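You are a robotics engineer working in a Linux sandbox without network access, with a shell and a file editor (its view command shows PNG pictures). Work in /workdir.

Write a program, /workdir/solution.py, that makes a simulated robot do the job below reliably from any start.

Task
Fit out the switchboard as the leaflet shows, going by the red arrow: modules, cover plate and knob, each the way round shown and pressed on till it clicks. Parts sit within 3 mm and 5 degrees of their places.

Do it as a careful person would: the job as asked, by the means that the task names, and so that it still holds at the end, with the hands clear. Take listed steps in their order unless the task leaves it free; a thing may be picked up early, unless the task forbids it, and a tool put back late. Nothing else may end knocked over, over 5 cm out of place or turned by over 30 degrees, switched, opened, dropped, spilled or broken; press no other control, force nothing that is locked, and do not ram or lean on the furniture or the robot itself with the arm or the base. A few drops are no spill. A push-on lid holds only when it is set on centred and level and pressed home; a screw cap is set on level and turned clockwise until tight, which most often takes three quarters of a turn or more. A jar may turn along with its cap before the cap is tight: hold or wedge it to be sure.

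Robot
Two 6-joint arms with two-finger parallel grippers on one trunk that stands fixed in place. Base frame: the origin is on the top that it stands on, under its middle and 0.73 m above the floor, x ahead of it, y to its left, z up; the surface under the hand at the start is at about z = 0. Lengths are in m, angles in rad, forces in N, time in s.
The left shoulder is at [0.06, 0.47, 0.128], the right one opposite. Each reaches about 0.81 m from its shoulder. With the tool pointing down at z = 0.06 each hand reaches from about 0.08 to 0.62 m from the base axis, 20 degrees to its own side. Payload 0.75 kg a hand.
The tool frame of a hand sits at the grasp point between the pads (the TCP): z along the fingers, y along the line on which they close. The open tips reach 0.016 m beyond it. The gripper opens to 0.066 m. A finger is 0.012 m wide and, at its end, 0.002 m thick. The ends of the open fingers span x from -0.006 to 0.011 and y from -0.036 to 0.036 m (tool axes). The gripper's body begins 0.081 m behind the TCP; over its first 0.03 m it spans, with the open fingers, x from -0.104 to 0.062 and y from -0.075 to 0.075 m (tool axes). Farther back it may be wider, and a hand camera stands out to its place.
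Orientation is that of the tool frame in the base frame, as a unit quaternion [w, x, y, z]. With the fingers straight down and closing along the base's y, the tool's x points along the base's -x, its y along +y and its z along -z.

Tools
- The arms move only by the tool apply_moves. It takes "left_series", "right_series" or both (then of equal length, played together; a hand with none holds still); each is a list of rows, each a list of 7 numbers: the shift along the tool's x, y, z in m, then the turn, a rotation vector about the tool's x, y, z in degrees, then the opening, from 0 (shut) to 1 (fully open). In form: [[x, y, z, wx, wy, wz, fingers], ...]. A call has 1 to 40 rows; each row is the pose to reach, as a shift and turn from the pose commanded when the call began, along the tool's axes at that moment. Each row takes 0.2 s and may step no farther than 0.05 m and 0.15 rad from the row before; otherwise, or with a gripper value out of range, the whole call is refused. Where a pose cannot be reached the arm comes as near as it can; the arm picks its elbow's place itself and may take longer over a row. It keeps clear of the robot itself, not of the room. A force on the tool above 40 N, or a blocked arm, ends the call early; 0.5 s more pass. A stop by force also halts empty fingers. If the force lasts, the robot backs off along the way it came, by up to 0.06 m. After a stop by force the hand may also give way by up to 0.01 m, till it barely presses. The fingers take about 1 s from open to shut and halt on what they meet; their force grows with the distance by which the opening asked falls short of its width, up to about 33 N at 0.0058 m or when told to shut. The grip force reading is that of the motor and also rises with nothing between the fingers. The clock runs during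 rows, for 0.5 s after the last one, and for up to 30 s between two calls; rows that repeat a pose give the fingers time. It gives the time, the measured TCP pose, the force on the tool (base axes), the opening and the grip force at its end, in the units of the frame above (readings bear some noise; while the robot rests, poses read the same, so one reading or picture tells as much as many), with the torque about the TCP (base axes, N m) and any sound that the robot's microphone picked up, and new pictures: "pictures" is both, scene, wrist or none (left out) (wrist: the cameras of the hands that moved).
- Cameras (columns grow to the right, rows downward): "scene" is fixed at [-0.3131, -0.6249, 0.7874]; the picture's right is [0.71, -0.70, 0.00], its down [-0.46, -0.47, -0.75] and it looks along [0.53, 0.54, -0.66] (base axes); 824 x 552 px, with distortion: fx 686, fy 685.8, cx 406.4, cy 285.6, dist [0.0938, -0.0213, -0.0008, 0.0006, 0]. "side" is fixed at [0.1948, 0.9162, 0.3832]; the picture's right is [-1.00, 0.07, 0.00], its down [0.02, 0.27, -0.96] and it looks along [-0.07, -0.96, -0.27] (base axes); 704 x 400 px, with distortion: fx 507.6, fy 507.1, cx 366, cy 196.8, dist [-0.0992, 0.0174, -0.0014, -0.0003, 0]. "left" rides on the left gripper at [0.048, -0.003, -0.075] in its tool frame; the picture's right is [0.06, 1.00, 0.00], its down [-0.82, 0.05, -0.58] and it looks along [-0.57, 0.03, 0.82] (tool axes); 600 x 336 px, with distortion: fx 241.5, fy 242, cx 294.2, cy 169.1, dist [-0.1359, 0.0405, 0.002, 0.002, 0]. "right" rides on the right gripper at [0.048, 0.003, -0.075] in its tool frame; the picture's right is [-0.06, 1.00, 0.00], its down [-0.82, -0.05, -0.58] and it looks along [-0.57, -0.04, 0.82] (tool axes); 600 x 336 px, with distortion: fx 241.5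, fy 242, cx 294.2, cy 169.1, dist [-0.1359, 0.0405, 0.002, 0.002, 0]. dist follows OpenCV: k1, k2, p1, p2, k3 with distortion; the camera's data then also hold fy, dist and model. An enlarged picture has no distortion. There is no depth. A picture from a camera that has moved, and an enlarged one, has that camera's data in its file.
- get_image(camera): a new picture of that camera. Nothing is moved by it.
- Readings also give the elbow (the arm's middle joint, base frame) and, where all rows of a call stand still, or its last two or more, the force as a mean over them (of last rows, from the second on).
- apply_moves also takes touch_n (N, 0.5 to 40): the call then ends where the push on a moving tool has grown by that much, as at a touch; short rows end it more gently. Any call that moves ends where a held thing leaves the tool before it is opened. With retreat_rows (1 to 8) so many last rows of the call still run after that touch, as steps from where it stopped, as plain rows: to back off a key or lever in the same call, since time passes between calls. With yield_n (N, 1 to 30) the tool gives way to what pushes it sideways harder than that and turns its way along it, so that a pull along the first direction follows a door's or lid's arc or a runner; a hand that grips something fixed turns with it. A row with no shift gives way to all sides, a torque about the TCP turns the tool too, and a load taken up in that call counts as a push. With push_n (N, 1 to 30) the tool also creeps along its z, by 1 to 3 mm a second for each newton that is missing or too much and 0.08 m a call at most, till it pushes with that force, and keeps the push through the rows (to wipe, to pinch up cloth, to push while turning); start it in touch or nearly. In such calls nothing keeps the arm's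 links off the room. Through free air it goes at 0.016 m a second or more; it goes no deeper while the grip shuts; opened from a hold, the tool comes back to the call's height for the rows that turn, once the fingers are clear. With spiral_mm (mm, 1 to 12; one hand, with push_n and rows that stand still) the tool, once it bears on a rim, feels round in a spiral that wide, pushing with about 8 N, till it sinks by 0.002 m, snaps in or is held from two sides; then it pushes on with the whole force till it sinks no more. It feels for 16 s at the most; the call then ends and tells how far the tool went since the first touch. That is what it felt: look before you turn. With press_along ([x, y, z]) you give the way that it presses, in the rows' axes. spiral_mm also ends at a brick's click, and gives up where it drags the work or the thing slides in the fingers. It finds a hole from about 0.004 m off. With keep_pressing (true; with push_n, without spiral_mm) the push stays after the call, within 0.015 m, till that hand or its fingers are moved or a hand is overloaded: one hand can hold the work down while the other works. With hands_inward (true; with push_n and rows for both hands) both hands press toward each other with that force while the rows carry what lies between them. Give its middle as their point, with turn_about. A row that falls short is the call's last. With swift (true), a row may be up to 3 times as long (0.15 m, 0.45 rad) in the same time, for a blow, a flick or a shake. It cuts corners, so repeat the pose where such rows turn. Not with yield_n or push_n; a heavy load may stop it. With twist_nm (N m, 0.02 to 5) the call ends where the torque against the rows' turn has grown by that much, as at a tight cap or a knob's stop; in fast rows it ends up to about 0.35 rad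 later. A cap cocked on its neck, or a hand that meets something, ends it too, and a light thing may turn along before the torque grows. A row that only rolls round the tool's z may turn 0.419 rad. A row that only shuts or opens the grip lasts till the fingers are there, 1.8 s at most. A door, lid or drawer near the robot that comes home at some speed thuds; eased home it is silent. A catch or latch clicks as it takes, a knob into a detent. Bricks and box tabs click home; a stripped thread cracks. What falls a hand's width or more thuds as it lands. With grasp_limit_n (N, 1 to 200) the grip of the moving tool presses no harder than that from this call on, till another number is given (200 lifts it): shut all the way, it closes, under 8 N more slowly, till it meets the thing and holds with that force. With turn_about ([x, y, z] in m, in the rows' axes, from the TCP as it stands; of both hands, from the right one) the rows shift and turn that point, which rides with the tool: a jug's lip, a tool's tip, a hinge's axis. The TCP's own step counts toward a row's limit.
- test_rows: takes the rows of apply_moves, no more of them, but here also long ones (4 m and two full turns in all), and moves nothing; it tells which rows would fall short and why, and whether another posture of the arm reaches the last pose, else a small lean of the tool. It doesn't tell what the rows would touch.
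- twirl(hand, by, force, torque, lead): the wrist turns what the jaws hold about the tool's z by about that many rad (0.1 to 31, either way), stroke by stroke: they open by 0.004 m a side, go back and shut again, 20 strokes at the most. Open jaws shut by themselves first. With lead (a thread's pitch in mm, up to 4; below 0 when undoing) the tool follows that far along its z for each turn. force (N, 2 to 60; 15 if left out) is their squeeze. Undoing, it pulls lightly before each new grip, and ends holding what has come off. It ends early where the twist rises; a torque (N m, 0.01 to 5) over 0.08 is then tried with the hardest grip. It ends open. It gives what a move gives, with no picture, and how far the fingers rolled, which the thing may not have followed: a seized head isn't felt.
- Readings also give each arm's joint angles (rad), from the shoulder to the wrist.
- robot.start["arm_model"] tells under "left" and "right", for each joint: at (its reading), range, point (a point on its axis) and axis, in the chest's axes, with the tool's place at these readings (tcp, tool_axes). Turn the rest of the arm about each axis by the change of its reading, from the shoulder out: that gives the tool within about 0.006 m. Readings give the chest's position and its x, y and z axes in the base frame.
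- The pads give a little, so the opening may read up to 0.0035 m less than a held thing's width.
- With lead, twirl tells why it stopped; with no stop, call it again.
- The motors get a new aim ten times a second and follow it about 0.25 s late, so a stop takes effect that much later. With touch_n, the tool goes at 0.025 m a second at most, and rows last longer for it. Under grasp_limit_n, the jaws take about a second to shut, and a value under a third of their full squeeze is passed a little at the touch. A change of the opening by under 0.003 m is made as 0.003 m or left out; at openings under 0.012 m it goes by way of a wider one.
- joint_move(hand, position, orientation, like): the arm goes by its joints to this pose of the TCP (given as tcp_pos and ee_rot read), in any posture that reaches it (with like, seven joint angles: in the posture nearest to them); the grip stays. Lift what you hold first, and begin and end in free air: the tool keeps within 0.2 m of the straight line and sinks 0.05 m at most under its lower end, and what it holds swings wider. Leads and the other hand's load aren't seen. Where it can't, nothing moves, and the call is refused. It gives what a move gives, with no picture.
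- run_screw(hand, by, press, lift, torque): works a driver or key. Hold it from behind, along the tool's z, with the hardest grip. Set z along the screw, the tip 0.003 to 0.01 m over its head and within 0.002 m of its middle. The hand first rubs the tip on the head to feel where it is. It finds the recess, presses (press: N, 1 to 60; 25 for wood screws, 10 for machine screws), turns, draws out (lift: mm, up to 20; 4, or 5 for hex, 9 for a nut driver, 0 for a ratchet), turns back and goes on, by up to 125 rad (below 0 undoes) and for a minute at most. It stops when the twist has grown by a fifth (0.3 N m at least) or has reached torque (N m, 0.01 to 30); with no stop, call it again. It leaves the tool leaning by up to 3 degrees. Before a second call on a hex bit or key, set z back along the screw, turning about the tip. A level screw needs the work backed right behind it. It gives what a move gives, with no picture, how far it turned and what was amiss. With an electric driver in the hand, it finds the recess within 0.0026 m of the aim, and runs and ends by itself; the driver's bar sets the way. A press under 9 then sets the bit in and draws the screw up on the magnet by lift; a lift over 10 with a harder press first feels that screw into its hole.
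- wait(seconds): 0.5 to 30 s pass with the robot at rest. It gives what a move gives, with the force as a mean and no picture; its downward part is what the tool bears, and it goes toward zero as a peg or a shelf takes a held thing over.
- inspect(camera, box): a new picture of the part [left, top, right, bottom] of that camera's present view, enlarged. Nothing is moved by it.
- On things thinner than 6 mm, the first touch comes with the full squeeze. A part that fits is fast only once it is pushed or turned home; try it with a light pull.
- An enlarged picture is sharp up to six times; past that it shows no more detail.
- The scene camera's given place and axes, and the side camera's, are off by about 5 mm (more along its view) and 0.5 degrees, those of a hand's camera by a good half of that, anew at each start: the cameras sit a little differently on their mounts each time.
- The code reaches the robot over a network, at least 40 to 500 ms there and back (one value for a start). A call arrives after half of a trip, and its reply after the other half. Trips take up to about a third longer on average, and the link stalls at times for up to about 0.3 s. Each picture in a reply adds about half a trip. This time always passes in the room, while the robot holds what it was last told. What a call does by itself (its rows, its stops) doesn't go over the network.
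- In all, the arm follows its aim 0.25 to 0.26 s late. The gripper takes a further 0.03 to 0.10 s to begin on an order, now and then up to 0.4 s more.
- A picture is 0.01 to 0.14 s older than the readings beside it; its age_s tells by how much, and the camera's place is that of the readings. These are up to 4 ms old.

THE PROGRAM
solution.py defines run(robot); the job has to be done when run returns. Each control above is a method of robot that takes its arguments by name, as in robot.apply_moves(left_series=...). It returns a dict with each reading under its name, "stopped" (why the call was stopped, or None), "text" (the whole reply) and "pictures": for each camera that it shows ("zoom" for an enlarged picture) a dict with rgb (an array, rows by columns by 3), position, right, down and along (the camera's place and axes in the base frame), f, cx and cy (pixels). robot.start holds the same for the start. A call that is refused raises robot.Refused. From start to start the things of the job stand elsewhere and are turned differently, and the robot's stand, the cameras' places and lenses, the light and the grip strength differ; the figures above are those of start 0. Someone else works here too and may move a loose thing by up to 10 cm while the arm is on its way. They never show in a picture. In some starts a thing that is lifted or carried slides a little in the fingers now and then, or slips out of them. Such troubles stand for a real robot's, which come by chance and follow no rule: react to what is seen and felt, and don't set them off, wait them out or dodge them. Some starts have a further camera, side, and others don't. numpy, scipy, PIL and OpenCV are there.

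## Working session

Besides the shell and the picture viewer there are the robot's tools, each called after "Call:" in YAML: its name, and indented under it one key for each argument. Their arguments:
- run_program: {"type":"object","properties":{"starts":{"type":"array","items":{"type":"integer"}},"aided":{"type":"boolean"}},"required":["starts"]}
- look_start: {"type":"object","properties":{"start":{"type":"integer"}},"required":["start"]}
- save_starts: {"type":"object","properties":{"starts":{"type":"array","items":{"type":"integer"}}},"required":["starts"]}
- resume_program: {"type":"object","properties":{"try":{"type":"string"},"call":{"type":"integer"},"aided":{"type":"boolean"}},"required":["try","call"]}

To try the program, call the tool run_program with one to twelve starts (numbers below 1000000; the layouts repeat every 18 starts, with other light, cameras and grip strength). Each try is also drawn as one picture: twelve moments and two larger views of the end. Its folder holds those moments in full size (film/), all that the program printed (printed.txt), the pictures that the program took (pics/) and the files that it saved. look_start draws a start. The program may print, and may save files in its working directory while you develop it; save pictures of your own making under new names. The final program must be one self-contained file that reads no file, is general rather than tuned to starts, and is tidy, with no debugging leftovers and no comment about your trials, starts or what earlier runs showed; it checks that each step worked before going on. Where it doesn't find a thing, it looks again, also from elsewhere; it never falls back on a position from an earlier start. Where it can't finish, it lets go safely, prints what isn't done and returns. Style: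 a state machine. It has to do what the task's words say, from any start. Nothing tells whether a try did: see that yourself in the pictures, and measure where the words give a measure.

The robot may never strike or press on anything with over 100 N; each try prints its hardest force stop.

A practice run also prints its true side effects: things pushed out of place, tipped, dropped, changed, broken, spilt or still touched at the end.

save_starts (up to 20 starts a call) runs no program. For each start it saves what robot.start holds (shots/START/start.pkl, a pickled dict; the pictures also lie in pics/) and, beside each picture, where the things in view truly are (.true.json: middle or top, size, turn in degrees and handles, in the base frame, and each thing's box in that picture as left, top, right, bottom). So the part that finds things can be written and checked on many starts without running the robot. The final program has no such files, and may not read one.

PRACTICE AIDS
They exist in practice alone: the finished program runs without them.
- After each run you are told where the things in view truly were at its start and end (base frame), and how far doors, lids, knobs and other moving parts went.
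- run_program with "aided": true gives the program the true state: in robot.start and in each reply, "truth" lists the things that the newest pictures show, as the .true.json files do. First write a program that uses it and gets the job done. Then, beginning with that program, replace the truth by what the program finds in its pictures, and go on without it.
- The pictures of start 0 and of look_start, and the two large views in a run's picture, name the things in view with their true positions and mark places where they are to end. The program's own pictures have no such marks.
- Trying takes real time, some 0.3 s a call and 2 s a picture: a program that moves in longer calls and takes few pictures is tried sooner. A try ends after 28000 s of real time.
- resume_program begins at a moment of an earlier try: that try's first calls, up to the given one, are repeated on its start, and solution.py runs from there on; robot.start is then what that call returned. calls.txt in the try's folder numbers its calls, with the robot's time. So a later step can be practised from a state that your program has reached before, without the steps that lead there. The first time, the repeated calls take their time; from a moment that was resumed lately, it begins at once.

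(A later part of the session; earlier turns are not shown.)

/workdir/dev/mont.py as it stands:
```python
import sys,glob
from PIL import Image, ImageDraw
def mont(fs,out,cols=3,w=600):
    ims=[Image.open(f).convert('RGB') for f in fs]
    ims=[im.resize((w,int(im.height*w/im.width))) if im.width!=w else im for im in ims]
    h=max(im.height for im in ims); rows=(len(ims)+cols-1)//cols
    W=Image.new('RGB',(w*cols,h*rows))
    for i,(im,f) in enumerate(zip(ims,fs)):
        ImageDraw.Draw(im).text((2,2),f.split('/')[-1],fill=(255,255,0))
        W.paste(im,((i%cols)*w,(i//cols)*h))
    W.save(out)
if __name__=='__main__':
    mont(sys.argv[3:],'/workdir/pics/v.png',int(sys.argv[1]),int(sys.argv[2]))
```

```bash
cd /workdir; cat src/c_vision.py src/f_search.py; cat dev/dbg.py dev/trace.py
```

```text
# ------------------------------------------------------------------ vision

DARK = 25.0
PIXEL_NOISE = 1.5


def lookup(image, uv):
    """The image's values at any array of pixel positions."""
    flat = np.asarray(uv, np.float32).reshape(-1, 2)
    count = len(flat)
    flat = np.vstack([flat, np.zeros((-count % 1024 or 1024, 2), np.float32)]).reshape(-1, 1024, 2)
    values = cv2.remap(image, flat, None, cv2.INTER_LINEAR, borderMode=cv2.BORDER_REPLICATE)
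    return values.reshape(-1, *image.shape[2:])[:count].reshape(*uv.shape[:-1], *image.shape[2:])


class Picture:
    """A picture with its lens and its camera's pose."""

    def __init__(self, data):
        self.rgb = np.asarray(data["rgb"])
        self.size = np.array(self.rgb.shape[1::-1])
        self.focal = np.array([data["f"], data.get("fy", data["f"])], float)
        self.centre = np.array([data["cx"], data["cy"]], float)
        self.distortion = np.array(data.get("dist", np.zeros(5)), float)
        axes = np.column_stack([data["right"], data["down"], data["along"]])
        self.pose = pose(Rotation.from_matrix(axes).as_matrix(), data["position"])
        self.smooth = cv2.GaussianBlur(self.rgb.astype(np.float32), (0, 0), 0.8)
        self.blind = np.zeros(self.rgb.shape[:2], np.float32)

    @property
    def eye(self):
        return self.pose[:3, 3]

    def project(self, points):
        points = (points - self.eye) @ self.pose[:3, :3]
        flat = points[..., :2] / np.maximum(points[..., 2:], 1e-3)
        if self.distortion.any():
            k1, k2, p1, p2, k3 = self.distortion
            x, y = flat[..., 0], flat[..., 1]
            r2 = np.minimum(x * x + y * y, 3.5)
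            radial = 1 + r2 * (k1 + r2 * (k2 + r2 * k3))
            flat = np.stack([x * radial + 2 * p1 * x * y + p2 * (r2 + 2 * x * x),
                             y * radial + 2 * p2 * x * y + p1 * (r2 + 2 * y * y)], axis=-1)
        return flat * self.focal + self.centre

    def scale(self, points):
        """Pixels to a millimetre at these points."""
        return MM * self.focal[0] / max(np.median((points - self.eye) @ self.pose[:3, 2]), 0.02)

    def shows(self, uv, border=3):
        inside = ((uv >= border) & (uv < self.size - 1 - border)).all(axis=-1)
        return inside & (lookup(self.blind, uv) < 0.5)

    def clear(self, points, others):
        """Which points are in the picture and not behind the other things, given as shapes with their poses."""
        clear = self.shows(self.project(points))
        for other, T in others:
            back = inv(T)
            clear &= ~hidden(move(back, self.eye), move(back, points), other.boxes, 1.2 * MM)
        return clear

    def without(self, shape, T):
        """A copy that is blind to the edges of a known thing, so that they are not taken for another's."""
        edges, picture = Edges(self, shape, T), copy.copy(self)
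        ends = [self.project(move(T, edges.local + k * shape.spacing * MM * edges.along)) for k in (-0.6, 0.6)]
        picture.blind = cv2.polylines(self.blind.copy(), np.stack(ends, axis=1).round().astype(np.int32), False, 1.0,
                                      2 + int(2 * self.scale(T[:3, 3])))
        return picture

    def colours(self, points):
        return lookup(self.smooth, self.project(points))


class Edges:
    """The edge points of a shape that a picture shows when the shape has the pose T."""

    def __init__(self, picture, shape, T, others=(), limit=None):
        eye = move(inv(T), picture.eye)
        seen, point, across = shape.outline(eye)
        index = np.flatnonzero(seen)
        index = index[~hidden(eye, point[index], shape.boxes)]
        facing = len(index)
        index = index[picture.clear(move(T, point[index]), others)]
        self.share = len(index) / max(facing, 1)
        if limit and len(index) > limit:
            index = index[np.linspace(0, len(index) - 1, limit).astype(int)]
        self.local, self.across, self.along = point[index], across[index], shape.along[index]
        self.tags, self.sign, self.weight = shape.tags[index], shape.sign[index], shape.weight[index]
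        self.picture = picture

    def __len__(self):
        return len(self.local)

    def image(self, T):
        """Their pixels and outward normals."""
        uv, ahead, outside = (self.picture.project(move(T, self.local + step))
                              for step in (0, self.along * 1e-4, self.across * 1e-4))
        normal = unit(ahead - uv)[:, ::-1] * [1, -1]
        return uv, normal * np.sign(dots(normal, outside - uv))[:, None]

    def measure(self, T, reach):
        """For each point: how far its edge moves with the pose, how far off the picture's edge lies, how strong
        that is, and how many pixels the reach (mm) of the search is."""
        uv, normal = self.image(T)
        points = move(T, self.local)
        reach = max(2.0, reach * self.picture.scale(points))
        steps = np.arange(-np.ceil(reach) - 4, np.ceil(reach) + 4.01, 0.5)
        line = uv[:, None] + steps[:, None] * normal[:, None]
        aside = normal[:, None, ::-1] * [1, -1]
        profile = sum(lookup(self.picture.smooth, line + k * aside) for k in (-1.5, 0, 1.5)) / 3
        change = gaussian_filter1d(profile, 1.4, axis=1, order=1) * 7
        change /= gaussian_filter1d(profile, 8, axis=1).mean(axis=2, keepdims=True) + DARK
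        response = np.where(self.sign[:, None] == 0, np.sqrt((change ** 2).mean(axis=2)),
                            change.mean(axis=2) * self.sign[:, None])
        peak = np.zeros(response.shape, bool)
        peak[:, 1:-1] = (response[:, 1:-1] >= response[:, :-2]) & (response[:, 1:-1] > response[:, 2:])
        peak &= (np.abs(steps) <= reach) & (response > 0)
        merit = np.where(peak, np.sqrt(np.abs(response)) * np.exp(-0.5 * (steps / (0.7 * reach)) ** 2), 0)
        rows, best = np.arange(len(uv)), np.clip(merit.argmax(axis=1), 1, len(steps) - 2)
        before, at, after = (response[rows, best + k] for k in (-1, 0, 1))
        offset = steps[best] + 0.5 * np.clip(0.5 * (after - before) / np.maximum(2 * at - before - after, 1e-6), -1, 1)
        found = merit.max(axis=1) > 0
        linear = np.stack([dots(self.picture.project(points + 1e-5 * axis) - uv, normal) / 1e-5
                           for axis in np.eye(3)], axis=1)
        return (np.c_[linear, np.cross(points - T[:3, 3], linear)], np.where(found, offset, 0),
                np.where(found, at, 0), np.full(len(uv), reach))


def stiffness(shifts, turns):
    """How firmly a pose is held: the inverse variances for these spreads (mm, degrees) along the axes."""
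    return np.diag(np.r_[np.multiply(shifts, MM) * np.ones(3), np.multiply(turns, DEG) * np.ones(3)] ** -2.0)


class Fit:
    """A shape's pose, refined until its edges lie on those of one or more pictures.

    quality is the share of its edge points that found an edge, and seen the share of them in view.
    """

    def __init__(self, pictures, shape, T, hold, reaches, others=(), limit=400):
        self.pose, self.quality, self.seen = T, 0.0, 0.0
        self.tags, self.hits = np.array([]), np.array([])
        for reach in reaches:
            views = [Edges(picture, shape, self.pose, others, limit) for picture in pictures]
            views = [edges for edges in views if len(edges) >= 8]
            if not views:
                return
            rows, offsets, strengths, width = map(np.concatenate, zip(*(e.measure(self.pose, reach) for e in views)))
            weights = np.concatenate([edges.weight for edges in views])
            trust = np.clip((strengths - 0.03) / 0.15, 0, 1)
            left = offsets
            for scale in (0.6, 0.4, 0.3, 0.25, 0.25):
                weighed = rows.T * (weights * trust / (1 + (left / (scale * width)) ** 2) ** 2) / PIXEL_NOISE ** 2
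                step = np.linalg.solve(weighed @ rows + hold, weighed @ offsets + hold @ gap(self.pose, T))
                left = offsets - rows @ step
            self.pose = nudge(self.pose, step)
        self.tags = np.concatenate([edges.tags for edges in views])
        self.hits = trust * np.exp(-(left / (0.6 * width)) ** 2)
        self.quality = float(np.average(self.hits, weights=weights))
        self.seen = max(edges.share for edges in views)

    def share(self, tag):
        """The quality of the edges with this tag; None if hardly any of them are in view."""
        chosen = self.tags == tag
        return float(self.hits[chosen].mean()) if chosen.sum() >= 6 else None


def best_fit(fits):
    return max(fits, key=lambda fit: fit.quality)


class Plan:
    """A picture redrawn on a plane, with how strong an edge of each direction is at each place."""

    WAYS = 16

    def __init__(self, picture, plane, half, step):
        self.plane, self.eye, self.step, self.middle = plane, picture.eye, step, int(half / step)
        size = 2 * self.middle + 1
        axis = (np.arange(2 * size) - size + 0.5) * step / 2
        uv = picture.project(move(plane, np.stack([*np.meshgrid(axis, axis), np.zeros((2 * size,) * 2)], axis=-1)))
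        self.visible = cv2.erode(picture.shows(uv).astype(np.uint8), np.ones((5, 5), np.uint8))[::2, ::2] > 0
        level = cv2.GaussianBlur(np.log(lookup(picture.smooth, uv) + DARK), (0, 0), 1.0)
        level = cv2.resize(level, (size, size), interpolation=cv2.INTER_AREA)
        right, down = (cv2.Sobel(level, cv2.CV_32F, *way, scale=0.25) for way in ((1, 0), (0, 1)))
        signed, unsigned = [], []
        for angle in np.arange(self.WAYS) * 2 * np.pi / self.WAYS:
            cos, sin = float(np.cos(angle)), float(np.sin(angle))
            change, askew = right * cos + down * sin, np.sqrt(((down * cos - right * sin) ** 2).mean(axis=-1))
            signed.append(self.spread(change.mean(axis=-1) - askew))
            unsigned.append(self.spread(np.sqrt((change ** 2).mean(axis=-1)) - askew))
        self.maps = np.array([unsigned, signed, np.roll(signed, self.WAYS // 2, axis=0)])

    def spread(self, response):
        response = np.tanh(np.maximum(response, 0) / 0.15)
        response = 0.5 * response + 0.5 * cv2.dilate(response, np.ones((3, 3), np.uint8))
        return np.where(self.visible, response, np.float32(0.25))

    def project(self, points):
        eye, rays = move(inv(self.plane), self.eye), (points - self.eye) @ self.plane[:3, :3]
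        return (eye - rays * eye[2] / rays[..., 2:])[..., :2] / self.step + self.middle

    def clear(self, points, others):
        return np.ones(len(points), bool)

    def probes(self, shape, T):
        """The sign, direction, place and weight of some edge points of a shape."""
        edges = Edges(self, shape, T, limit=90)
        uv, normal = edges.image(T)
        ways = np.round(np.arctan2(normal[:, 1], normal[:, 0]) * self.WAYS / (2 * np.pi)).astype(int) % self.WAYS
        return edges.sign.astype(int), ways, np.round(uv).astype(int), edges.weight / edges.weight.sum()

    def scores(self, shape, T, shifts):
        """How well a shape matches at each of these shifts from a pose."""
        signs, ways, uv, weights = self.probes(shape, T)
        steps = np.round(self.project(T[:3, 3] + shifts) - self.project(T[:3, 3])).astype(int)
        u, v = np.clip(uv + steps[:, None], 0, 2 * self.middle).transpose(2, 0, 1)
        return self.maps[signs, ways, v, u] @ weights

    def sweep(self, shape, poses, half, count, taken=()):
        """Slides the shape over the plane in each of the poses. Returns the best scores with their poses."""
        span = int(half / self.step)
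        size, room = 2 * span + 1, self.middle - span
        best, chosen = np.zeros((size, size), np.float32), np.zeros((size, size), int)
        for number, T in enumerate(poses):
            signs, ways, uv, weights = self.probes(shape, T)
            score = np.zeros_like(best)
            for sign, way, (u, v), weight in zip(signs, ways, np.clip(uv - span, 0, 2 * room), weights):
                score = cv2.scaleAdd(self.maps[sign, way, v:v + size, u:u + size], weight, score)
            chosen[score > best] = number
            best = np.maximum(best, score)
        for point in taken:
            u, v = self.project(point) - room
            cv2.circle(best, (int(u), int(v)), int(15 * MM / self.step), 0, -1)
        finds = []
        while len(finds) < count and best.max() > 0.3:
            v, u = np.unravel_index(best.argmax(), best.shape)
            offset = self.plane[:3, :2] @ [u - span, v - span] * self.step
            finds.append((float(best[v, u]), moved(poses[chosen[v, u]], offset)))
            cv2.circle(best, (int(u), int(v)), 5, 0, -1)
        return finds


# ------------------------------------------------------------------ search

SETTLE = (3, 2, 1.5, 1, 0.7, 0.5)
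LEAFLET_SLOPE = 61 * DEG
LOOKALIKES = dict(switch=2, regulator=4, socket=4, charger=4, knob=18, base=2)


def attitudes(kind, how):
    """The ways that a part may rest: "upright", "fallen" on something flat, or "anyhow"."""
    if how == "upright":
        tilts = [(0, 0)]
    elif kind == "plate":
        tilts = [(0, 0)] + [(angle, way) for angle in (10, 20, 30)[:1 if how == "fallen" else 3]
                            for way in range(0, 180, 45)]
    elif kind == "knob":
        tilts = [(angle, 90) for angle in range(0, 91, 90 if how == "fallen" else 15)]
    elif how == "fallen":
        tilts = [(0, 0), (83, 90), (100, 90), (115, 90), (76, 0), (90, 0), (180, 0)]
    else:
        tilts = [(angle, way) for angle in (0, 20, 40, 60, 82, 100, 120, 140, 160, 180)
                 for way in np.linspace(0, 180, max(1, 2 * round(4 * np.sin(angle * DEG))), endpoint=False)]
    return [spin(rot(EZ * way * DEG) @ EX, angle * DEG) for angle, way in tilts]


def resting(shape, T, place):
    """The pose of a shape that is turned like T and rests on a place."""
    return moved(T, place - move(T, shape.middle) * [1, 1, 0] - EZ * move(T, shape.point)[:, 2].min())


def upright(T):
    return tilt(T) < 25 * DEG


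def plausible(pictures, kind, fit, others):
    """Whether a fit shows that kind of part, and that way round."""
    if fit.seen < 0.55 or fit.quality < 0.55:
        return False
    if kind in ("plate", "base"):
        return fit.quality > 0.62
    if not upright(fit.pose) or len(pictures) > 1 or kind == "drum":
        return fit.quality > 0.6 and np.mean([shading(picture, kind, fit.pose, others) for picture in pictures]) > 0.75
    if kind != "blank":
        return (fit.share("mark") or 0) > 0.55
    colours = pictures[0].colours(move(fit.pose, np.mgrid[-7:8:2, -18:19:2, 0:1].reshape(3, -1).T * MM))
    levels, tint = colours.mean(axis=1) + 10, colours.mean(axis=0) + 10
    return levels.min() > 0.68 * levels.max() and tint.min() > 0.7 * tint.max()


def shading(picture, kind, T, others):
    """The share of a part's faces that look as they should: without colour, the body dark and the head light."""
    shape, eye = SHAPES[kind], move(inv(T), picture.eye)
    grid = np.mgrid[-2:3, -2:3, -2:3].reshape(3, -1).T * 0.35
    colours = []
    for low, high in shape.boxes[:2]:
        shares = np.concatenate([np.where(axis, np.sign(eye - low), grid)[grid @ axis == 0] for axis in np.eye(3)
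                                 if abs(unit(eye - (low + high) / 2) @ axis) > 0.25])
        points = (low + high) / 2 + shares * (high - low) / 2
        points = move(T, points[~hidden(eye, points, [] if kind == "drum" else shape.boxes)])
        colours.append(picture.colours(points[picture.clear(points, others)]) + 10)
    both = np.concatenate(colours)
    if len(both) < 8:
        return 0.75
    good, levels = both.min(axis=1) > 0.6 * both.max(axis=1), both.mean(axis=1)
    if kind in ("charger", "drum"):
        good &= levels < 130
    elif min(map(len, colours)) > 4:
        head, body = (np.median(shades.mean(axis=1)) for shades in colours)
        good &= np.r_[levels[:len(colours[0])] > 1.3 * body, levels[len(colours[0]):] < head / 1.3]
    return float(good.mean())


def way_round(pictures, T, before):
    """A drum's pose with its top at the marked face. Where neither face shows, it lies the same way as before."""
    flip = shift(z=-16 * MM) @ spin(EX, np.pi)
    picture = max(pictures, key=lambda picture: abs(unit(picture.eye - T[:3, 3]) @ T[:3, 2]))
    near = T if (picture.eye - T[:3, 3]) @ T[:3, 2] > 0 else T @ flip
    if unit(picture.eye - near[:3, 3]) @ near[:3, 2] < 0.25:
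        return T if T[:3, 2] @ before[:3, 2] > 0 else T @ flip
    disc = [rot(EZ * angle * DEG) @ EX * radius * MM for angle in range(0, 360, 10) for radius in (4, 6, 8)]
    levels = picture.colours(move(near, disc)).mean(axis=1) + 10
    return near if np.percentile(levels, 97) > 1.5 * np.median(levels) else near @ flip


def ranged(plans, eye, shape, T):
    """The score and pose of a shape at that distance along an eye's ray at which it suits all plans best."""
    shifts = np.outer(np.arange(-30, 31, 2) * MM, (T[:3, 3] - eye) / (T[2, 3] - eye[2]))
    scores = np.mean([plan.scores(shape, T, shifts) for plan in plans], axis=0)
    return scores.max(), moved(T, shifts[scores.argmax()])


def search(pictures, shape, place, half, rests, count=3, taken=(), others=()):
    """Fits of such parts that rest within half of a place and not at the taken points, best first.

    With several pictures the parts may also lie higher or lower than the place.
    """
    kind, step = shape.kind, 1.5 * MM if shape.reach < 0.05 else 3 * MM
    yaws = np.linspace(0, 2 * np.pi, 4 * max(8, int(0.5 * min(shape.reach, 0.11) / step)), endpoint=False)
    plane = shift(place[0], place[1], resting(shape, np.eye(4), place)[2, 3])
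    plans = [Plan(picture, plane, half + 1.6 * shape.reach + 0.03 * (len(pictures) > 1), step) for picture in pictures]
    finds = []
    for rest, plan in itertools.product(rests, plans):
        poses = [resting(shape, spin(EZ, yaw) @ rest, place) for yaw in yaws]
        for score, T in plan.sweep(shape, poses, half, count, taken):
            finds.append(ranged(plans, plan.eye, shape, T) if len(plans) > 1 else (score, T))
    finds.sort(key=lambda find: -find[0])
    loose = len(rests) > 1 or kind == "plate"
    hold = stiffness(8, 15) if loose else stiffness((8, 8, 4), 2)
    fits = [Fit(pictures, shape, T, hold, (step / MM * 3,) * 2 * loose + SETTLE, others, 200)
            for _, T in finds[:count + len(rests) // 2]]
    turns = [spin(EZ, turn) for turn in np.linspace(0, 2 * np.pi, LOOKALIKES.get(kind, 1), endpoint=False)]
    fits = [best_fit(Fit(pictures, shape, fit.pose @ turn, hold, SETTLE[2:], others, 200) for turn in turns)
            for fit in fits if fit.quality > 0.4]
    return sorted((fit for fit in fits if plausible(pictures, kind, fit, others)), key=lambda fit: -fit.quality)


def find_again(picture, shape, T, half, others=()):
    """The best fit of a shape that lies within half of its pose T, across the line of sight."""
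    hold = stiffness(6, 3)
    best = best_fit(Fit([picture], shape, T @ shift(slide * MM), hold, SETTLE, others) for slide in shape.slides)
    if best.quality > 0.8 or not half:
        return best
    middle, axes = move(T, shape.middle), picture.pose[:3, :3]
    facing = pose(rot(np.cross(axes[:, 2], unit(middle - picture.eye))) @ axes, middle)
    step = 1.2 * MM if shape.reach < 0.05 else 2.5 * MM
    plan = Plan(picture, facing, half + 1.6 * shape.reach, step)
    poses = [T @ spin(EZ, k * 2 * step / shape.reach) for k in range(-3, 4)]
    return best_fit([best] + [Fit([picture], shape, found, hold, SETTLE, others)
                              for _, found in plan.sweep(shape, poses, half, 3)])


def find_along_rows(picture, shape, fit, others):
    """The best fit of the base near another one. Its slots repeat, so that a fit may be out by a pitch or two."""
    for _ in range(2):
        fit = best_fit([fit] + [Fit([picture], shape, fit.pose @ shift(k * PITCH * MM / 2), stiffness(15, 5),
                                    (8, 6, 4) + SETTLE, others) for k in range(-4, 5)])
    return fit


def find_leaflet(picture, base):
    """The leaflet's pose; it stands behind the board and leans back. None if it is not seen."""
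    shape = SHAPES["leaflet"]
    feet = [base @ shift(0, y, -DECK_HEIGHT * MM) @ spin(EX, LEAFLET_SLOPE) for y in np.arange(0.12, 0.3, 0.02)]
    plan = Plan(picture, feet[len(feet) // 2], 0.55, 4 * MM)
    fits = [Fit([picture], shape, T, stiffness((20, 20, 3), (1, 1, 3)), (10, 7, 5, 4, 3))
            for foot in feet for _, T in plan.sweep(shape, [foot], 0.08, 1)]
    fits = [fit for fit in fits if fit.quality > 0.6]
    return best_fit(fits).pose if fits else None

import pickle
from PIL import Image
np.set_printoptions(suppress=True,linewidth=200,precision=2)
COUNT=[0]
def draw(pic,items,name='d',scale=1):
    im=np.clip(255*(pic.rgb/255.)**0.7,0,255).astype(np.uint8)
    for it in items:
        shape,T=it[:2]; e=Edges(pic,shape,T,it[2] if len(it)>2 else ())
        if len(e)==0: continue
        uv,n=e.image(T)
        for u,s in zip(uv,e.sign):
            cv2.circle(im,tuple((u*16).astype(int)),14,{1:(255,255,0),-1:(255,0,255),0:(0,255,255)}[int(s)],-1,cv2.LINE_AA,4)
    COUNT[0]+=1
    Image.fromarray(im).save('d%03d_%s.jpg'%(COUNT[0],name),quality=88)
def fmt(tw): return 'mm %s deg %s'%((tw[:3]/MM).round(2),(tw[3:]/DEG).round(2))
def extra(r): return [l for l in r['text'].split('\n') if not l.startswith(('left_','right_','chest','time','left joints','right joints','truth'))]

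import time, traceback, os
T0=time.time()
def mm(v): return np.round(np.asarray(v)/MM,1)
def ls(v,n=1): return str(np.round(np.asarray(v,float),n).tolist()).replace(', ',' ')
def wrapm(cls,name,after=None,before=None):
    f=getattr(cls,name)
    @functools.wraps(f)
    def g(self,*a,**k):
        b=before(self,*a,**k) if before else None
        r=f(self,*a,**k)
        if after: after(self,r,b,*a,**k)
        return r
    setattr(cls,name,g)
CALLS=[0]; LAST={}; DROP=[None]
class Counting:
    def __init__(s,r): s.r=r; s.start=r.start; s.Refused=r.Refused
    def __getattr__(s,n):
        def f(**k):
            CALLS[0]+=1; out=getattr(s.r,n)(**k)
            if n!='test_rows':
                e=[l for l in extra(out) if not l.startswith('stops so') and (n=='apply_moves' or l.startswith('heard'))]
                if e: log('   !',str(e)[:150])
            if out.get('truth'): LAST['truth']=out['truth']
            return out
        return f
LOGF=open('trace.txt','w')
def log(*a): print(*a,file=LOGF,flush=True)
def desc(T): return '%s y%d t%d'%(ls(T[:3,3]/MM),round(heading(T[:3,0])/DEG),round(tilt(T)/DEG))
_fa=find_again
def find_again(picture,shape,T,half,others=()):
    f=_fa(picture,shape,T,half,others); name=shape.kind
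    draw(picture,[(shape,f.pose,others)],name)
    g=gap(T,f.pose); log('   see',COUNT[0],name,'q%.2f v%.2f'%(f.quality,f.seen),ls(g[:3]/MM),ls(g[3:]/DEG)); return f
_s=search
def search(pictures,shape,place,half,rests,count=3,taken=(),others=()):
    kind=shape.kind; t=time.time(); r=_s(pictures,shape,place,half,rests,count,taken,others)
    if r or half<0.05 or len(pictures)>1:
        for picture in pictures if r or len(pictures)==1 else (): draw(picture,[(shape,f.pose,others) for f in r[:3 if len(rests)==1 else 1]],'search_'+kind)
        log('   search',COUNT[0],kind,ls(place/MM,0),'p%d n%d %.0fs'%(len(pictures),len(rests),time.time()-t),' | '.join('%.2f %s'%(f.quality,desc(f.pose)) for f in r[:4 if len(rests)==1 else 2]))
    return r
def after_views(j,pictures,b):
    ps=[copy.copy(p) for p in pictures]
    for p in ps: p.smooth=None; p.blind=p.blind.astype(np.uint8)
    truth(j.robot.robot.r,j)
    pickle.dump((ps,j.step.kind,j.base,j.assembly,j.floor,j.loose,LAST.get('all')),open('lost%04d.pkl'%CALLS[0],'wb'))
wrapm(Job,'base_views',after_views)
def rel(job):
    st=job.step; seat=job.move.goal; P=inv(seat)@job.arm.pose@job.move.held@shift(z=job.part.shape.low[2])
    return '%s %s F%s'%(ls(mm(P[:3,3]-(0,0,st.entry+job.part.shape.low[2]))),ls(rotvec(P[:3,:3])/DEG),ls(job.arm.force,0))
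JOB=[]
def after_desc(a,r,b,T,learn=0):
    j=JOB[0]
    log('   descend',learn,rel(j) if j.holds() else ls(gap(T,a.pose)[:3]/MM))
wrapm(Arm,'descend',after_desc)
wrapm(Arm,'sink',lambda a,r,b,T: log('   sink',rel(JOB[0])))
wrapm(Arm,'push',lambda a,r,b,T,F: log('   push',F,ls(mm(gap(T,a.pose)[:3])),ls(a.force,0)))
wrapm(Arm,'grip',lambda a,r,b,w: log('   grip',mm(w),mm(a.width)))
wrapm(Arm,'settle',lambda a,r,b,T,*x: log('   settle',ls(gap(T,a.pose)[:3]/MM),ls(a.force,0)))
wrapm(Arm,'clears_robot',lambda a,r,b,*x: r or log('   blocked by robot'))
wrapm(Job,'at_seat',lambda j,r,b: log('   off',None if r is None else ls(gap(j.base@j.step.seat,r)/([MM]*3+[DEG]*3))))
wrapm(Planner,'plan',lambda p,r,b,part,*x: log('   plan %s %.1fs'%(p.arm.side,time.time()-b),r and '%s w%d/%d z%s x%s'%('seat' if r.seats else 'bench '+desc(r.goal),r.width/MM,r.opening/MM,ls((part.pose@inv(r.held))[:3,2],2),ls((part.pose@inv(r.held))[:3,0]))),lambda *a: time.time())
RNG=np.random.default_rng(); _drive=Arm.drive
def drive(a,order,speed=0.2,rest=1):
    j=JOB[0]
    if DROP[0] is not None and j.holds() and a is j.arm and j.move and j.part in j.loose:
        length=norm(gap(a.forward(a.order)[0],a.forward(order)[0])[:3])/speed+0.5
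        if DROP[0]<length:
            _drive(a,a.order+(order-a.order)*DROP[0]/length,speed,0); DROP[0]=None
            log('   DROP',j.part.kind,desc(inv(j.base)@a.pose@j.move.held))
            a.opening=j.move.width+0.012
            try: _drive(a,a.order+(order-a.order)*0.05,speed,1)
            except Trouble: pass
            a.opening=0; _drive(a,a.order); raise Trouble('test drop')
        DROP[0]-=length
    _drive(a,order,speed,rest)
Arm.drive=drive
def truth(robot,job):
    r=robot.get_image(camera='scene'); CALLS[0]+=1
    LAST['all']=r.get('truth')
    log('   truth',*['%s y%d t%d'%(ls(np.array(t['centre'])/MM,0),t['yaw'],t['tilt']) for t in r.get('truth',[]) if job.steps and job.step.kind in t['name'].replace('regulator knob','knob') and 'board' not in t['name']])
def run(robot):
    import sys,types
    m=types.ModuleType(Job.__module__); m.__dict__.update(globals()); sys.modules[Job.__module__]=m
    job = Job(Counting(robot)); JOB.append(job)
    state = job.get_ready; armed=set(); notes=[]
    only=ONLY[RNG.integers(len(ONLY))] if ONLY and isinstance(ONLY[0],tuple) else ONLY
    if RESUME:
        saved=pickle.load(open(RESUME,'rb')); name=saved.pop('state'); heard=saved.pop('heard'); vars(job).update(saved); job.robot=Listener(Counting(robot)); job.robot.heard=heard
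        for a in job.arms: a.robot=job.robot
        state=getattr(job,name); job.plan_search()
    globals()['print']=lambda *a,**k: __import__('builtins').print(*a,**{'file':LOGF,**k})
    while state:
        name=state.__name__
        if only and name=='choose': job.steps=[s for i,s in enumerate(job.steps) if i in only]; only=None
        if name not in('choose','survey','resume'): log('%s %s call %d t %.0f'%(name,job.steps[0].kind if job.steps else '',CALLS[0],time.time()-T0))
        if name in ('approach','insert','press','recover') and time.time()-T0<LIMIT:
            d=dict(vars(job)); d.pop('robot'); d['agenda']=[]; d['state']=name; d['heard']=job.robot.heard
            keep=[(a.robot,a.lens.smooth) for a in job.arms]; sm=job.scene.smooth; job.scene.smooth=None
            for a in job.arms: a.robot=None; a.lens.smooth=None; a.reply={}
            pickle.dump(d,open('job%04d.pkl'%CALLS[0],'wb')); job.scene.smooth=sm
            for a,r in zip(job.arms,keep): a.robot,a.lens.smooth=r
        if name=='insert' and job.step not in armed:
            armed.add(job.step); DROP[0]=RNG.uniform(*DROP_AT) if RNG.random()<DROPS.get(job.step.kind,DROPS.get('*',0)) else None
        if name=='press': DROP[0]=None
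        if time.time()-T0>LIMIT: notes.append('TIME'); break
        try:
            state = state()
        except (Trouble, robot.Refused) as trouble:
            log('TROUBLE',trouble,[ '%s:%d'%(f.name,f.lineno) for f in traceback.extract_tb(trouble.__traceback__) if f.name not in('g','drive')][1:])
            job.trouble, state = trouble, job.recover
            notes.append('%s:%s'%(job.step.kind if job.steps else '','slip' if 'left the tool' in str(trouble) else str(trouble)[:34])); truth(robot,job)
    __import__('builtins').print('real %.0f s'%(time.time()-T0),'left',len(job.steps),dict(job.robot.heard),notes)
```

```bash
cd /workdir; grep -n "plate" runs/027_start11/trace.txt | head -5; awk '/approach plate/{f=1} f' runs/027_start11/trace.txt | cut -c1-220 | head -230
```

```text
10:   search 8 plate [290.0 -120.0 17.0] p1 n1 1s 0.68 [271.7 -238.1 19.6] y90 t1
397:approach plate call 786 t 761
399:   search 107 plate [272.0 -238.0 7.0] p1 n1 1s 0.85 [265.7 -234.0 28.1] y-90 t1
400:grasp plate call 794 t 772
403:   see 108 plate q0.95 v0.44 [-0.9 -6.2 -2.2] [0.2 0.1 -0.6]
approach plate call 786 t 761
   plan right 0.4s seat w26/40 z[0.02 -0.0 -1.0] x[-0.0 -1.0 -0.0]
   search 107 plate [272.0 -238.0 7.0] p1 n1 1s 0.85 [265.7 -234.0 28.1] y-90 t1
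grasp plate call 794 t 772
   plan right 0.9s seat w26/40 z[0.0 0.0 -1.0] x[0.0 -1.0 0.0]
   settle [0.4 -0.2 -0.4] [4.0 4.0 0.0]
   see 108 plate q0.95 v0.44 [-0.9 -6.2 -2.2] [0.2 0.1 -0.6]
   settle [-0.9 0.1 0.5] [-0.0 2.0 3.0]
   see 109 plate q0.92 v0.43 [0.2 -0.0 0.0] [-0.1 0.0 -0.1]
   settle [-0.8 -0.6 0.4] [1.0 0.0 3.0]
   grip 0.0 26.2
insert plate call 806 t 782
   DROP plate [148.1 68.4 90.3] y0 t1
TROUBLE test drop ['insert:1716', 'travel:1340', 'go:769']
   truth [246.0 -135.0 46.0] y-85 t24
recover plate call 811 t 787
   grip 66.0 65.8
lose plate call 814 t 789
   blocked by robot
   see 110 base q0.84 v0.58 [-1.5 0.4 -0.4] [0.3 -0.0 0.6]
   see 111 base q0.86 v0.57 [-0.4 0.2 0.4] [0.1 0.1 0.0]
   see 112 base q0.76 v0.67 [7.8 -2.1 0.1] [-0.5 0.1 0.3]
   truth [246.0 -135.0 46.0] y-85 t24
   search 116 plate [255.0 -131.0 20.0] p4 n13 11s 0.81 [249.1 -134.1 50.9] y-84 t24 | 0.81 [249.1 -134.1 50.9] y-84 t24
approach plate call 833 t 813
   plan right 0.9s seat w26/40 z[-0.02 0.17 -0.98] x[0.1 -1.0 -0.2]
grasp plate call 833 t 815
   plan right 3.7s seat w26/40 z[-0.02 0.17 -0.98] x[0.1 -1.0 -0.2]
   settle [1.4 0.6 0.9] [1.0 0.0 1.0]
   see 117 plate q0.74 v0.48 [-8.1 10.6 4.1] [1.0 -0.5 -1.5]
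   settle [-1.5 -1.1 -0.3] [-1.0 0.0 4.0]
   see 118 plate q0.90 v0.42 [0.6 -5.6 -2.3] [-0.6 0.1 -0.2]
   settle [0.6 -0.6 0.8] [0.0 0.0 4.0]
   grip 0.0 26.2
insert plate call 844 t 829
   see 119 base q0.49 v0.31 [-7.1 -1.1 2.3] [-0.6 0.1 -0.5]
   descend 1.0 [-1.3 -0.3 12.2] [0.1 -0.0 -0.0] F[-0.0 3.0 2.0]
   see 120 base q0.71 v0.29 [-0.3 -0.0 0.2] [-0.1 -0.2 -0.2]
   descend 0.6 [0.7 0.0 4.8] [-0.4 0.3 0.0] F[1.0 5.0 8.0]
   descend 0 [0.7 0.3 4.4] [0.2 0.5 0.3] F[2.0 4.0 20.0]
   sink [0.6 0.3 4.3] [0.2 0.7 0.3] F[1.0 2.0 20.0]
   descend 0.5 [-0.8 0.7 4.7] [-0.1 -0.2 0.1] F[1.0 5.0 5.0]
   see 121 base q0.68 v0.27 [0.2 -0.1 -0.3] [-0.1 0.1 0.0]
   descend 0.6 [1.1 -1.2 4.8] [0.1 0.2 0.3] F[3.0 8.0 12.0]
   descend 0.6 [-0.8 1.0 4.8] [0.3 0.0 -0.3] F[2.0 9.0 11.0]
   descend 0.6 [0.4 -0.0 4.8] [0.1 0.2 0.1] F[3.0 10.0 13.0]
   descend 0 [-0.6 0.4 4.5] [0.2 0.9 0.1] F[2.0 5.0 19.0]
   sink [-0.6 0.4 4.5] [0.1 1.0 0.1] F[0.0 -2.0 18.0]
   descend 0.5 [-0.7 1.4 5.9] [0.1 0.2 0.2] F[1.0 4.0 2.0]
   see 122 base q0.70 v0.26 [0.1 0.0 0.2] [0.1 0.2 -0.1]
   descend 0.6 [-0.7 -0.3 5.3] [-0.1 0.2 -0.1] F[-0.0 -1.0 2.0]
   descend 0 [1.1 0.8 4.4] [0.8 0.3 -0.4] F[0.0 4.0 18.0]
   sink [1.1 0.8 4.3] [0.7 0.3 -0.5] F[1.0 2.0 18.0]
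   descend 0.5 [0.3 -0.0 5.1] [0.3 -0.3 0.1] F[1.0 3.0 3.0]
   see 123 base q0.66 v0.25 [-0.0 0.3 0.0] [-0.0 -0.3 0.1]
   descend 0.6 [0.0 1.3 4.8] [0.2 0.0 -0.1] F[0.0 4.0 6.0]
   descend 0.6 [-0.3 -0.3 4.9] [-0.3 -0.1 -0.0] F[1.0 5.0 8.0]
   descend 0 [-1.2 1.1 4.3] [0.3 0.6 -0.5] F[2.0 5.0 16.0]
   sink [-1.3 1.0 4.2] [0.5 0.8 -0.6] F[0.0 3.0 18.0]
   descend 0.5 [1.3 -0.0 5.0] [-0.0 -0.2 -0.1] F[1.0 -1.0 2.0]
   see 124 base q0.66 v0.25 [-0.0 -0.2 -0.2] [-0.0 -0.0 -0.1]
   descend 0.6 [-1.0 0.5 4.8] [0.1 0.2 -0.2] F[3.0 12.0 9.0]
   descend 0.6 [-1.5 -0.4 5.4] [-0.2 0.3 0.3] F[0.0 3.0 2.0]
   descend 0.6 [-0.3 0.1 5.2] [0.3 0.1 -0.0] F[1.0 3.0 3.0]
   descend 0 [0.1 1.1 4.6] [0.4 0.5 -0.3] F[1.0 5.0 17.0]
   sink [0.1 1.2 4.5] [0.5 0.7 -0.2] F[0.0 6.0 18.0]
   descend 0.5 [-0.9 0.1 7.9] [-0.2 0.1 0.1] F[1.0 4.0 1.0]
   see 125 base q0.70 v0.29 [0.2 0.0 0.1] [0.2 0.3 0.1]
   descend 0.6 [-1.2 -0.2 6.3] [0.2 0.4 0.1] F[0.0 2.0 3.0]
   descend 0.6 [0.0 0.2 5.4] [-0.0 -0.0 -0.2] F[1.0 2.0 2.0]
   descend 0 [-0.3 -1.9 4.5] [0.0 0.2 0.2] F[1.0 4.0 17.0]
   sink [-0.5 -1.9 4.4] [0.1 0.4 0.3] F[0.0 3.0 19.0]
   descend 0.5 [-0.1 0.5 5.1] [-0.2 0.3 0.4] F[0.0 3.0 3.0]
   see 126 base q0.69 v0.27 [-0.3 0.2 -0.0] [-0.2 -0.1 -0.0]
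   descend 0.6 [-1.2 0.4 5.0] [-0.1 0.0 -0.0] F[0.0 3.0 7.0]
   descend 0.6 [0.8 -0.8 4.7] [-0.1 -0.3 0.4] F[2.0 10.0 11.0]
   descend 0.6 [-1.5 0.5 5.1] [-0.1 0.4 -0.2] F[0.0 3.0 6.0]
   descend 0 [4.6 -0.3 4.7] [0.3 0.1 0.0] F[0.0 1.0 18.0]
   sink [4.6 -0.3 4.7] [0.3 0.3 0.0] F[0.0 0.0 20.0]
   descend 0.5 [1.9 -0.6 5.2] [0.3 -0.3 -0.0] F[2.0 2.0 4.0]
   see 127 base q0.67 v0.26 [0.4 -0.2 0.1] [-0.0 0.0 -0.1]
   descend 0.6 [1.4 0.8 4.8] [0.2 -0.2 -0.1] F[0.0 6.0 11.0]
   descend 0.6 [-0.9 -0.3 4.9] [-0.0 0.3 0.0] F[3.0 7.0 12.0]
   descend 0.6 [0.4 0.3 4.7] [0.0 -0.3 0.2] F[1.0 9.0 13.0]
   descend 0 [-3.3 -0.4 4.4] [0.2 0.9 -0.1] F[1.0 3.0 19.0]
   sink [-3.3 -0.4 4.4] [0.3 1.1 -0.1] F[1.0 3.0 21.0]
   descend 0.5 [-0.5 0.3 6.0] [0.0 0.2 0.1] F[1.0 3.0 3.0]
   see 128 base q0.68 v0.28 [-0.2 0.2 -0.1] [0.3 -0.2 0.1]
   descend 0.6 [0.1 0.0 4.8] [0.0 -0.2 0.1] F[2.0 8.0 10.0]
   descend 0 [-1.4 2.2 7.8] [0.6 0.6 -0.7] F[-1.0 1.0 20.0]
   sink [-1.4 2.3 7.6] [0.7 1.0 -0.6] F[-0.0 2.0 20.0]
   descend 0.5 [-0.5 0.4 5.5] [0.0 0.1 0.2] F[-0.0 1.0 1.0]
   see 129 base q0.68 v0.28 [-0.1 0.2 0.0] [-0.1 -0.0 -0.0]
   descend 0.6 [-0.9 -0.1 4.9] [-0.1 0.3 -0.0] F[2.0 8.0 7.0]
   descend 0.6 [0.2 -0.6 4.7] [0.0 0.0 -0.2] F[3.0 9.0 9.0]
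   descend 0 [0.1 -2.5 4.5] [0.2 0.5 0.1] F[2.0 6.0 17.0]
   sink [0.0 -2.6 4.5] [0.1 0.6 0.1] F[1.0 3.0 19.0]
TROUBLE the plate does not go in ['insert:1733']
   truth [182.0 6.0 91.0] y-90 t1
recover plate call 1064 t 1055
set_down plate call 1066 t 1057
   see 130 plate q0.64 v0.34 [-0.2 0.1 -0.1] [-0.0 -0.1 -0.0]
   see 131 plate q0.64 v0.34 [-0.3 -0.0 -0.3] [-6.7 3.8 -0.0]
   see 132 plate q0.63 v0.34 [-0.4 -0.2 0.2] [6.8 -4.1 -0.0]
   see 133 plate q0.31 v0.34 [-0.8 -0.5 0.3] [-2.3 -0.4 1.7]
   see 134 plate q0.30 v0.30 [4.4 7.8 -0.6] [-0.7 -0.7 -2.2]
   see 135 plate q0.19 v0.40 [-8.7 -13.8 -6.9] [-0.1 2.9 -2.1]
   see 136 plate q0.23 v0.32 [2.8 5.0 0.1] [-0.7 -0.4 -4.0]
   settle [0.1 0.1 0.5] [-0.0 -0.0 4.0]
   grip 40.8 41.0
approach plate call 1078 t 1079
   plan right 0.3s seat w26/40 z[0.01 -0.0 -1.0] x[-0.5 -0.9 -0.0]
   blocked by robot
   blocked by robot
   search 137 plate [363.0 -440.0 8.0] p1 n1 0s 0.83 [365.9 -427.2 20.7] y62 t6
grasp plate call 1086 t 1085
   plan right 0.6s seat w26/40 z[-0.09 0.05 -1.0] x[-0.5 -0.9 0.0]
   settle [1.1 -0.7 0.1] [1.0 -1.0 1.0]
   see 138 plate q0.86 v0.45 [-5.7 -0.4 -1.7] [-0.8 0.2 -0.4]
   settle [-0.5 -0.0 1.4] [2.0 -0.0 3.0]
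   see 139 plate q0.80 v0.43 [-0.8 -0.8 0.3] [-0.2 -0.1 -0.4]
   settle [-0.4 1.0 0.4] [2.0 0.0 4.0]
   grip 0.0 26.2
   see 140 plate q0.64 v0.34 [-2.4 0.7 -0.1] [-0.4 -0.1 -0.5]
   see 141 plate q0.35 v0.34 [-0.7 1.7 2.1] [3.3 -3.1 0.4]
   see 142 plate q0.62 v0.34 [-3.1 -0.5 -0.2] [-6.5 3.3 0.2]
   see 143 plate q0.29 v0.36 [1.1 7.3 3.7] [0.1 0.4 -3.2]
   see 144 plate q0.28 v0.35 [-1.3 2.9 2.4] [0.1 -0.6 2.1]
   see 145 plate q0.22 v0.37 [-5.4 -5.2 -2.4] [-0.7 0.8 -5.2]
   see 146 plate q0.18 v0.31 [-5.8 -4.0 -2.6] [1.4 1.6 -4.4]
insert plate call 1098 t 1098
   see 147 base q0.74 v0.29 [-0.3 2.1 0.8] [0.3 0.4 -0.4]
   descend 1.0 [-0.3 -0.3 13.3] [-0.1 -0.2 -0.1] F[0.0 2.0 2.0]
   see 148 base q0.76 v0.29 [-0.1 0.3 0.2] [-0.1 -0.1 -0.1]
   descend 0.6 [-0.1 -0.8 3.5] [-0.0 -0.1 -0.1] F[1.0 3.0 6.0]
   descend 0 [-0.2 1.3 3.1] [0.0 -0.4 0.7] F[-0.0 0.0 17.0]
   sink [-0.1 1.2 3.0] [0.1 -0.5 0.8] F[-0.0 -1.0 19.0]
   descend 0.5 [0.9 0.7 8.4] [0.1 -0.5 0.1] F[0.0 2.0 2.0]
   see 149 base q0.76 v0.27 [0.4 -0.1 0.1] [-0.1 0.1 0.1]
   descend 0.6 [0.8 0.2 4.5] [0.0 -0.3 -0.0] F[0.0 2.0 2.0]
   descend 0 [0.8 0.2 3.0] [0.0 -0.3 -0.0] F[0.0 1.0 16.0]
   sink [0.9 0.2 3.0] [0.0 -0.4 -0.0] F[0.0 1.0 16.0]
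   descend 0.5 [0.1 -0.1 6.9] [0.1 -0.1 0.0] F[1.0 2.0 2.0]
   see 150 base q0.77 v0.26 [-0.2 0.1 0.2] [-0.1 0.2 0.1]
   descend 0.6 [-1.4 0.7 3.5] [-0.0 0.1 -0.0] F[-2.0 -2.0 2.0]
   descend 0.6 [0.1 -0.3 3.5] [-0.1 -0.2 -0.0] F[0.0 2.0 3.0]
   descend 0 [1.5 -0.1 3.0] [-0.0 -0.2 -0.2] F[-0.0 1.0 15.0]
   sink [1.6 -0.2 3.0] [-0.1 -0.5 -0.2] F[-0.0 -0.0 16.0]
   descend 0.5 [0.2 0.4 8.5] [-0.0 -0.4 0.0] F[1.0 2.0 2.0]
   see 151 base q0.75 v0.27 [0.0 0.2 -0.3] [0.1 -0.2 0.1]
   descend 0.6 [-0.0 0.4 5.7] [0.1 -0.1 -0.2] F[1.0 2.0 2.0]
   descend 0 [-1.3 -0.1 3.3] [-0.1 -0.3 -0.0] F[0.0 -1.0 15.0]
   sink [-1.2 -0.1 3.3] [-0.1 -0.3 -0.2] F[-1.0 -6.0 16.0]
   descend 0.5 [1.6 -0.9 7.9] [-0.2 -0.3 0.2] F[1.0 2.0 3.0]
   see 152 base q0.77 v0.25 [0.2 0.1 0.1] [-0.1 0.1 -0.1]
   descend 0.6 [0.3 0.2 5.4] [-0.1 -0.2 0.2] F[-0.0 2.0 2.0]
   descend 0 [0.7 1.9 3.1] [0.2 -0.1 0.5] F[0.0 2.0 15.0]
   sink [0.8 1.8 3.1] [0.0 -0.5 0.5] F[0.0 0.0 18.0]
   descend 0.5 [1.4 -0.3 7.8] [-0.1 -0.5 0.4] F[1.0 2.0 3.0]
   see 153 base q0.78 v0.26 [-0.1 -0.3 0.1] [-0.0 0.1 -0.0]
   descend 0.6 [0.7 -1.3 4.8] [0.0 -0.2 0.3] F[0.0 1.0 2.0]
   descend 0.6 [0.8 -0.4 5.1] [0.0 -0.3 -0.2] F[0.0 2.0 3.0]
   descend 0 [-0.7 -0.4 3.3] [-0.2 -0.3 0.0] F[-0.0 0.0 17.0]
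   sink [-0.7 -0.5 3.3] [-0.2 -0.2 -0.1] F[-1.0 -7.0 17.0]
   descend 0.5 [0.7 -0.1 7.1] [-0.1 -0.0 0.1] F[1.0 1.0 2.0]
   see 154 base q0.77 v0.26 [-0.0 0.3 -0.1] [0.0 -0.0 0.0]
   descend 0.6 [-0.6 0.6 3.6] [-0.0 -0.0 0.1] F[1.0 2.0 2.0]
   descend 0.6 [0.3 -0.6 4.3] [0.1 -0.2 -0.3] F[1.0 2.0 2.0]
   descend 0 [3.3 -0.9 3.0] [-0.2 -0.0 -0.3] F[0.0 2.0 16.0]
   sink [3.5 -0.9 2.9] [-0.3 -0.3 -0.3] F[0.0 -0.0 18.0]
   descend 0.5 [-0.3 -0.3 5.8] [-0.1 -0.1 0.2] F[1.0 2.0 3.0]
   see 155 base q0.80 v0.26 [0.1 -0.0 0.3] [0.0 0.0 -0.0]
   descend 0.6 [0.5 0.8 5.1] [-0.2 -0.0 -0.1] F[1.0 1.0 2.0]
   descend 0.6 [0.9 -1.3 4.9] [-0.1 -0.1 0.1] F[1.0 2.0 3.0]
   descend 0.6 [0.1 0.9 3.9] [0.1 -0.2 0.1] F[1.0 3.0 2.0]
   descend 0 [-2.7 -0.3 2.9] [-0.1 -0.4 -0.2] F[-0.0 -0.0 16.0]
   sink [-2.7 -0.3 2.7] [-0.2 -0.5 -0.1] F[1.0 -1.0 17.0]
   descend 0.5 [0.2 0.0 6.2] [-0.0 -0.2 0.1] F[2.0 2.0 3.0]
   see 156 base q0.77 v0.26 [0.1 0.4 0.0] [0.2 -0.0 0.1]
   descend 0.6 [-0.6 -0.9 5.6] [-0.1 -0.2 0.0] F[0.0 2.0 3.0]
   descend 0.6 [0.4 -0.6 3.4] [0.0 0.0 0.1] F[-0.0 -1.0 2.0]
   descend 0 [0.7 4.0 2.7] [0.1 -0.1 0.2] F[0.0 -1.0 16.0]
   sink [0.8 4.0 2.6] [0.0 -0.3 0.3] F[1.0 -0.0 19.0]
   descend 0.5 [0.3 0.1 7.9] [0.1 -0.1 0.0] F[0.0 2.0 2.0]
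   see 157 base q0.78 v0.26 [-0.3 -0.1 -0.2] [-0.2 0.0 0.0]
   descend 0.6 [-0.6 0.4 3.6] [-0.0 -0.1 0.2] F[1.0 -1.0 1.0]
   descend 0 [-1.1 -3.4 6.4] [-0.4 -0.6 -0.6] F[-0.0 -2.0 19.0]
   sink [-1.0 -3.4 6.3] [-0.5 -0.7 -0.7] F[-1.0 -3.0 20.0]
TROUBLE the plate does not go in ['insert:1733']
   truth [188.0 4.0 91.0] y89 t0
recover plate call 1298 t 1309
set_down plate call 1300 t 1312
   see 158 plate q0.73 v0.34 [0.1 0.2 -0.0] [-0.1 -0.0 -0.1]
   see 159 plate q0.70 v0.34 [1.0 0.2 -0.4] [-0.1 -7.5 -0.3]
   see 160 plate q0.70 v0.34 [-0.5 0.2 0.4] [-0.1 7.6 -0.1]
   see 161 plate q0.29 v0.36 [8.2 0.1 -1.2] [1.6 -1.7 2.1]
   see 162 plate q0.49 v0.33 [-8.7 0.0 1.2] [-0.0 12.3 -0.2]
   see 163 plate q0.22 v0.34 [8.9 -1.4 5.3] [0.4 -0.7 5.0]
   see 164 plate q0.27 v0.32 [-13.6 1.0 -5.5] [1.5 -1.0 -3.7]
   settle [0.4 -0.6 -0.0] [4.0 -0.0 0.0]
   grip 40.8 40.6
approach plate call 1315 t 1339
   plan right 0.2s seat w26/40 z[0.0 0.0 -1.0] x[-1.0 0.0 -0.0]
   search 165 plate [360.0 -440.0 3.0] p1 n1 0s 0.71 [365.7 -435.2 11.5] y-179 t3
grasp plate call 1321 t 1343
   plan right 0.7s seat w26/40 z[0.0 0.0 -1.0] x[-1.0 -0.0 0.0]
   settle [-1.8 0.2 -0.5] [-4.0 0.0 1.0]
   see 166 plate q0.80 v0.45 [-4.5 -4.1 -2.6] [-0.2 -0.8 -0.4]
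   settle [0.6 -0.1 0.9] [2.0 1.0 3.0]
   see 167 plate q0.79 v0.43 [-0.7 -1.3 0.3] [0.0 -0.2 -0.2]
   ! ['stopped in row 3 (right hand): the force on the tool passed its limit at 51 N (the readings are from after the stop); the commanded pose is now the 
TROUBLE stopped in row 3 (right hand): the force on the tool passed its limit at 51 N (the readings are from after the stop); the commanded pose is now the measured one ['grasp:1658', 'settle:778', 'go:769']
   truth [352.0 -445.0 5.0] y1 t0
recover plate call 1334 t 1354
   grip 66.0 66.0
approach plate call 1337 t 1356
   plan right 0.2s seat w26/40 z[-0.0 0.04 -1.0] x[-1.0 -0.0 -0.0]
   search 168 plate [361.0 -440.0 -3.0] p1 n1 0s 0.71 [365.6 -435.2 11.8] y-179 t3
grasp plate call 1343 t 1360
   plan right 0.6s seat w26/40 z[0.0 0.0 -1.0] x[-1.0 -0.0 0.0]
   settle [0.8 0.2 0.8] [2.0 -0.0 2.0]
   see 169 plate q0.80 v0.44 [-4.0 -4.2 -3.0] [-0.2 -0.7 -0.5]
   settle [-0.7 0.4 -1.3] [-2.0 -0.0 1.0]
   see 170 plate q0.82 v0.43 [-0.4 -1.5 0.3] [-0.0 0.1 -0.1]
   ! ['stopped in row 3 (right hand): the force on the tool passed its limit at 41 N (the readings are from after the stop); the commanded pose is now the 
TROUBLE stopped in row 3 (right hand): the force on the tool passed its limit at 41 N (the readings are from after the stop); the commanded pose is now the measured one ['grasp:1658', 'settle:778', 'go:769']
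   truth [352.0 -445.0 5.0] y1 t0
recover plate call 1355 t 1369
   grip 66.0 66.0
approach plate call 1358 t 1371
```

```bash
cd /workdir; R=runs/027_start11; python3 dev/mont.py 3 640 $R/d118_*.jpg $R/d120_*.jpg $R/d130_*.jpg $R/d140_*.jpg $R/d148_*.jpg $R/d158_*.jpg $R/d165_*.jpg $R/d166_*.jpg $R/d167_*.jpg; ls $R $R/film $R/pics | head -40
```

```text
runs/027_start11:
calls.txt
d001_search_base.jpg
d002_base.jpg
d003_base.jpg
d004_base.jpg
d005_base.jpg
d006_base.jpg
d007_search_switch.jpg
d008_search_plate.jpg
d009_search_indicator.jpg
d010_search_blank.jpg
d011_search_regulator.jpg
d012_search_charger.jpg
d013_search_knob.jpg
d014_search_socket.jpg
d015_search_switch.jpg
d016_switch.jpg
d017_switch.jpg
d018_base.jpg
d019_base.jpg
d020_base.jpg
d021_base.jpg
d022_search_switch.jpg
d023_switch.jpg
d024_search_switch.jpg
d025_search_switch.jpg
d026_search_switch.jpg
d027_switch.jpg
d028_switch.jpg
d029_base.jpg
d030_base.jpg
d031_base.jpg
d032_base.jpg
d033_search_switch.jpg
d034_switch.jpg
d035_switch.jpg
d036_base.jpg
d037_base.jpg
d038_base.jpg
```

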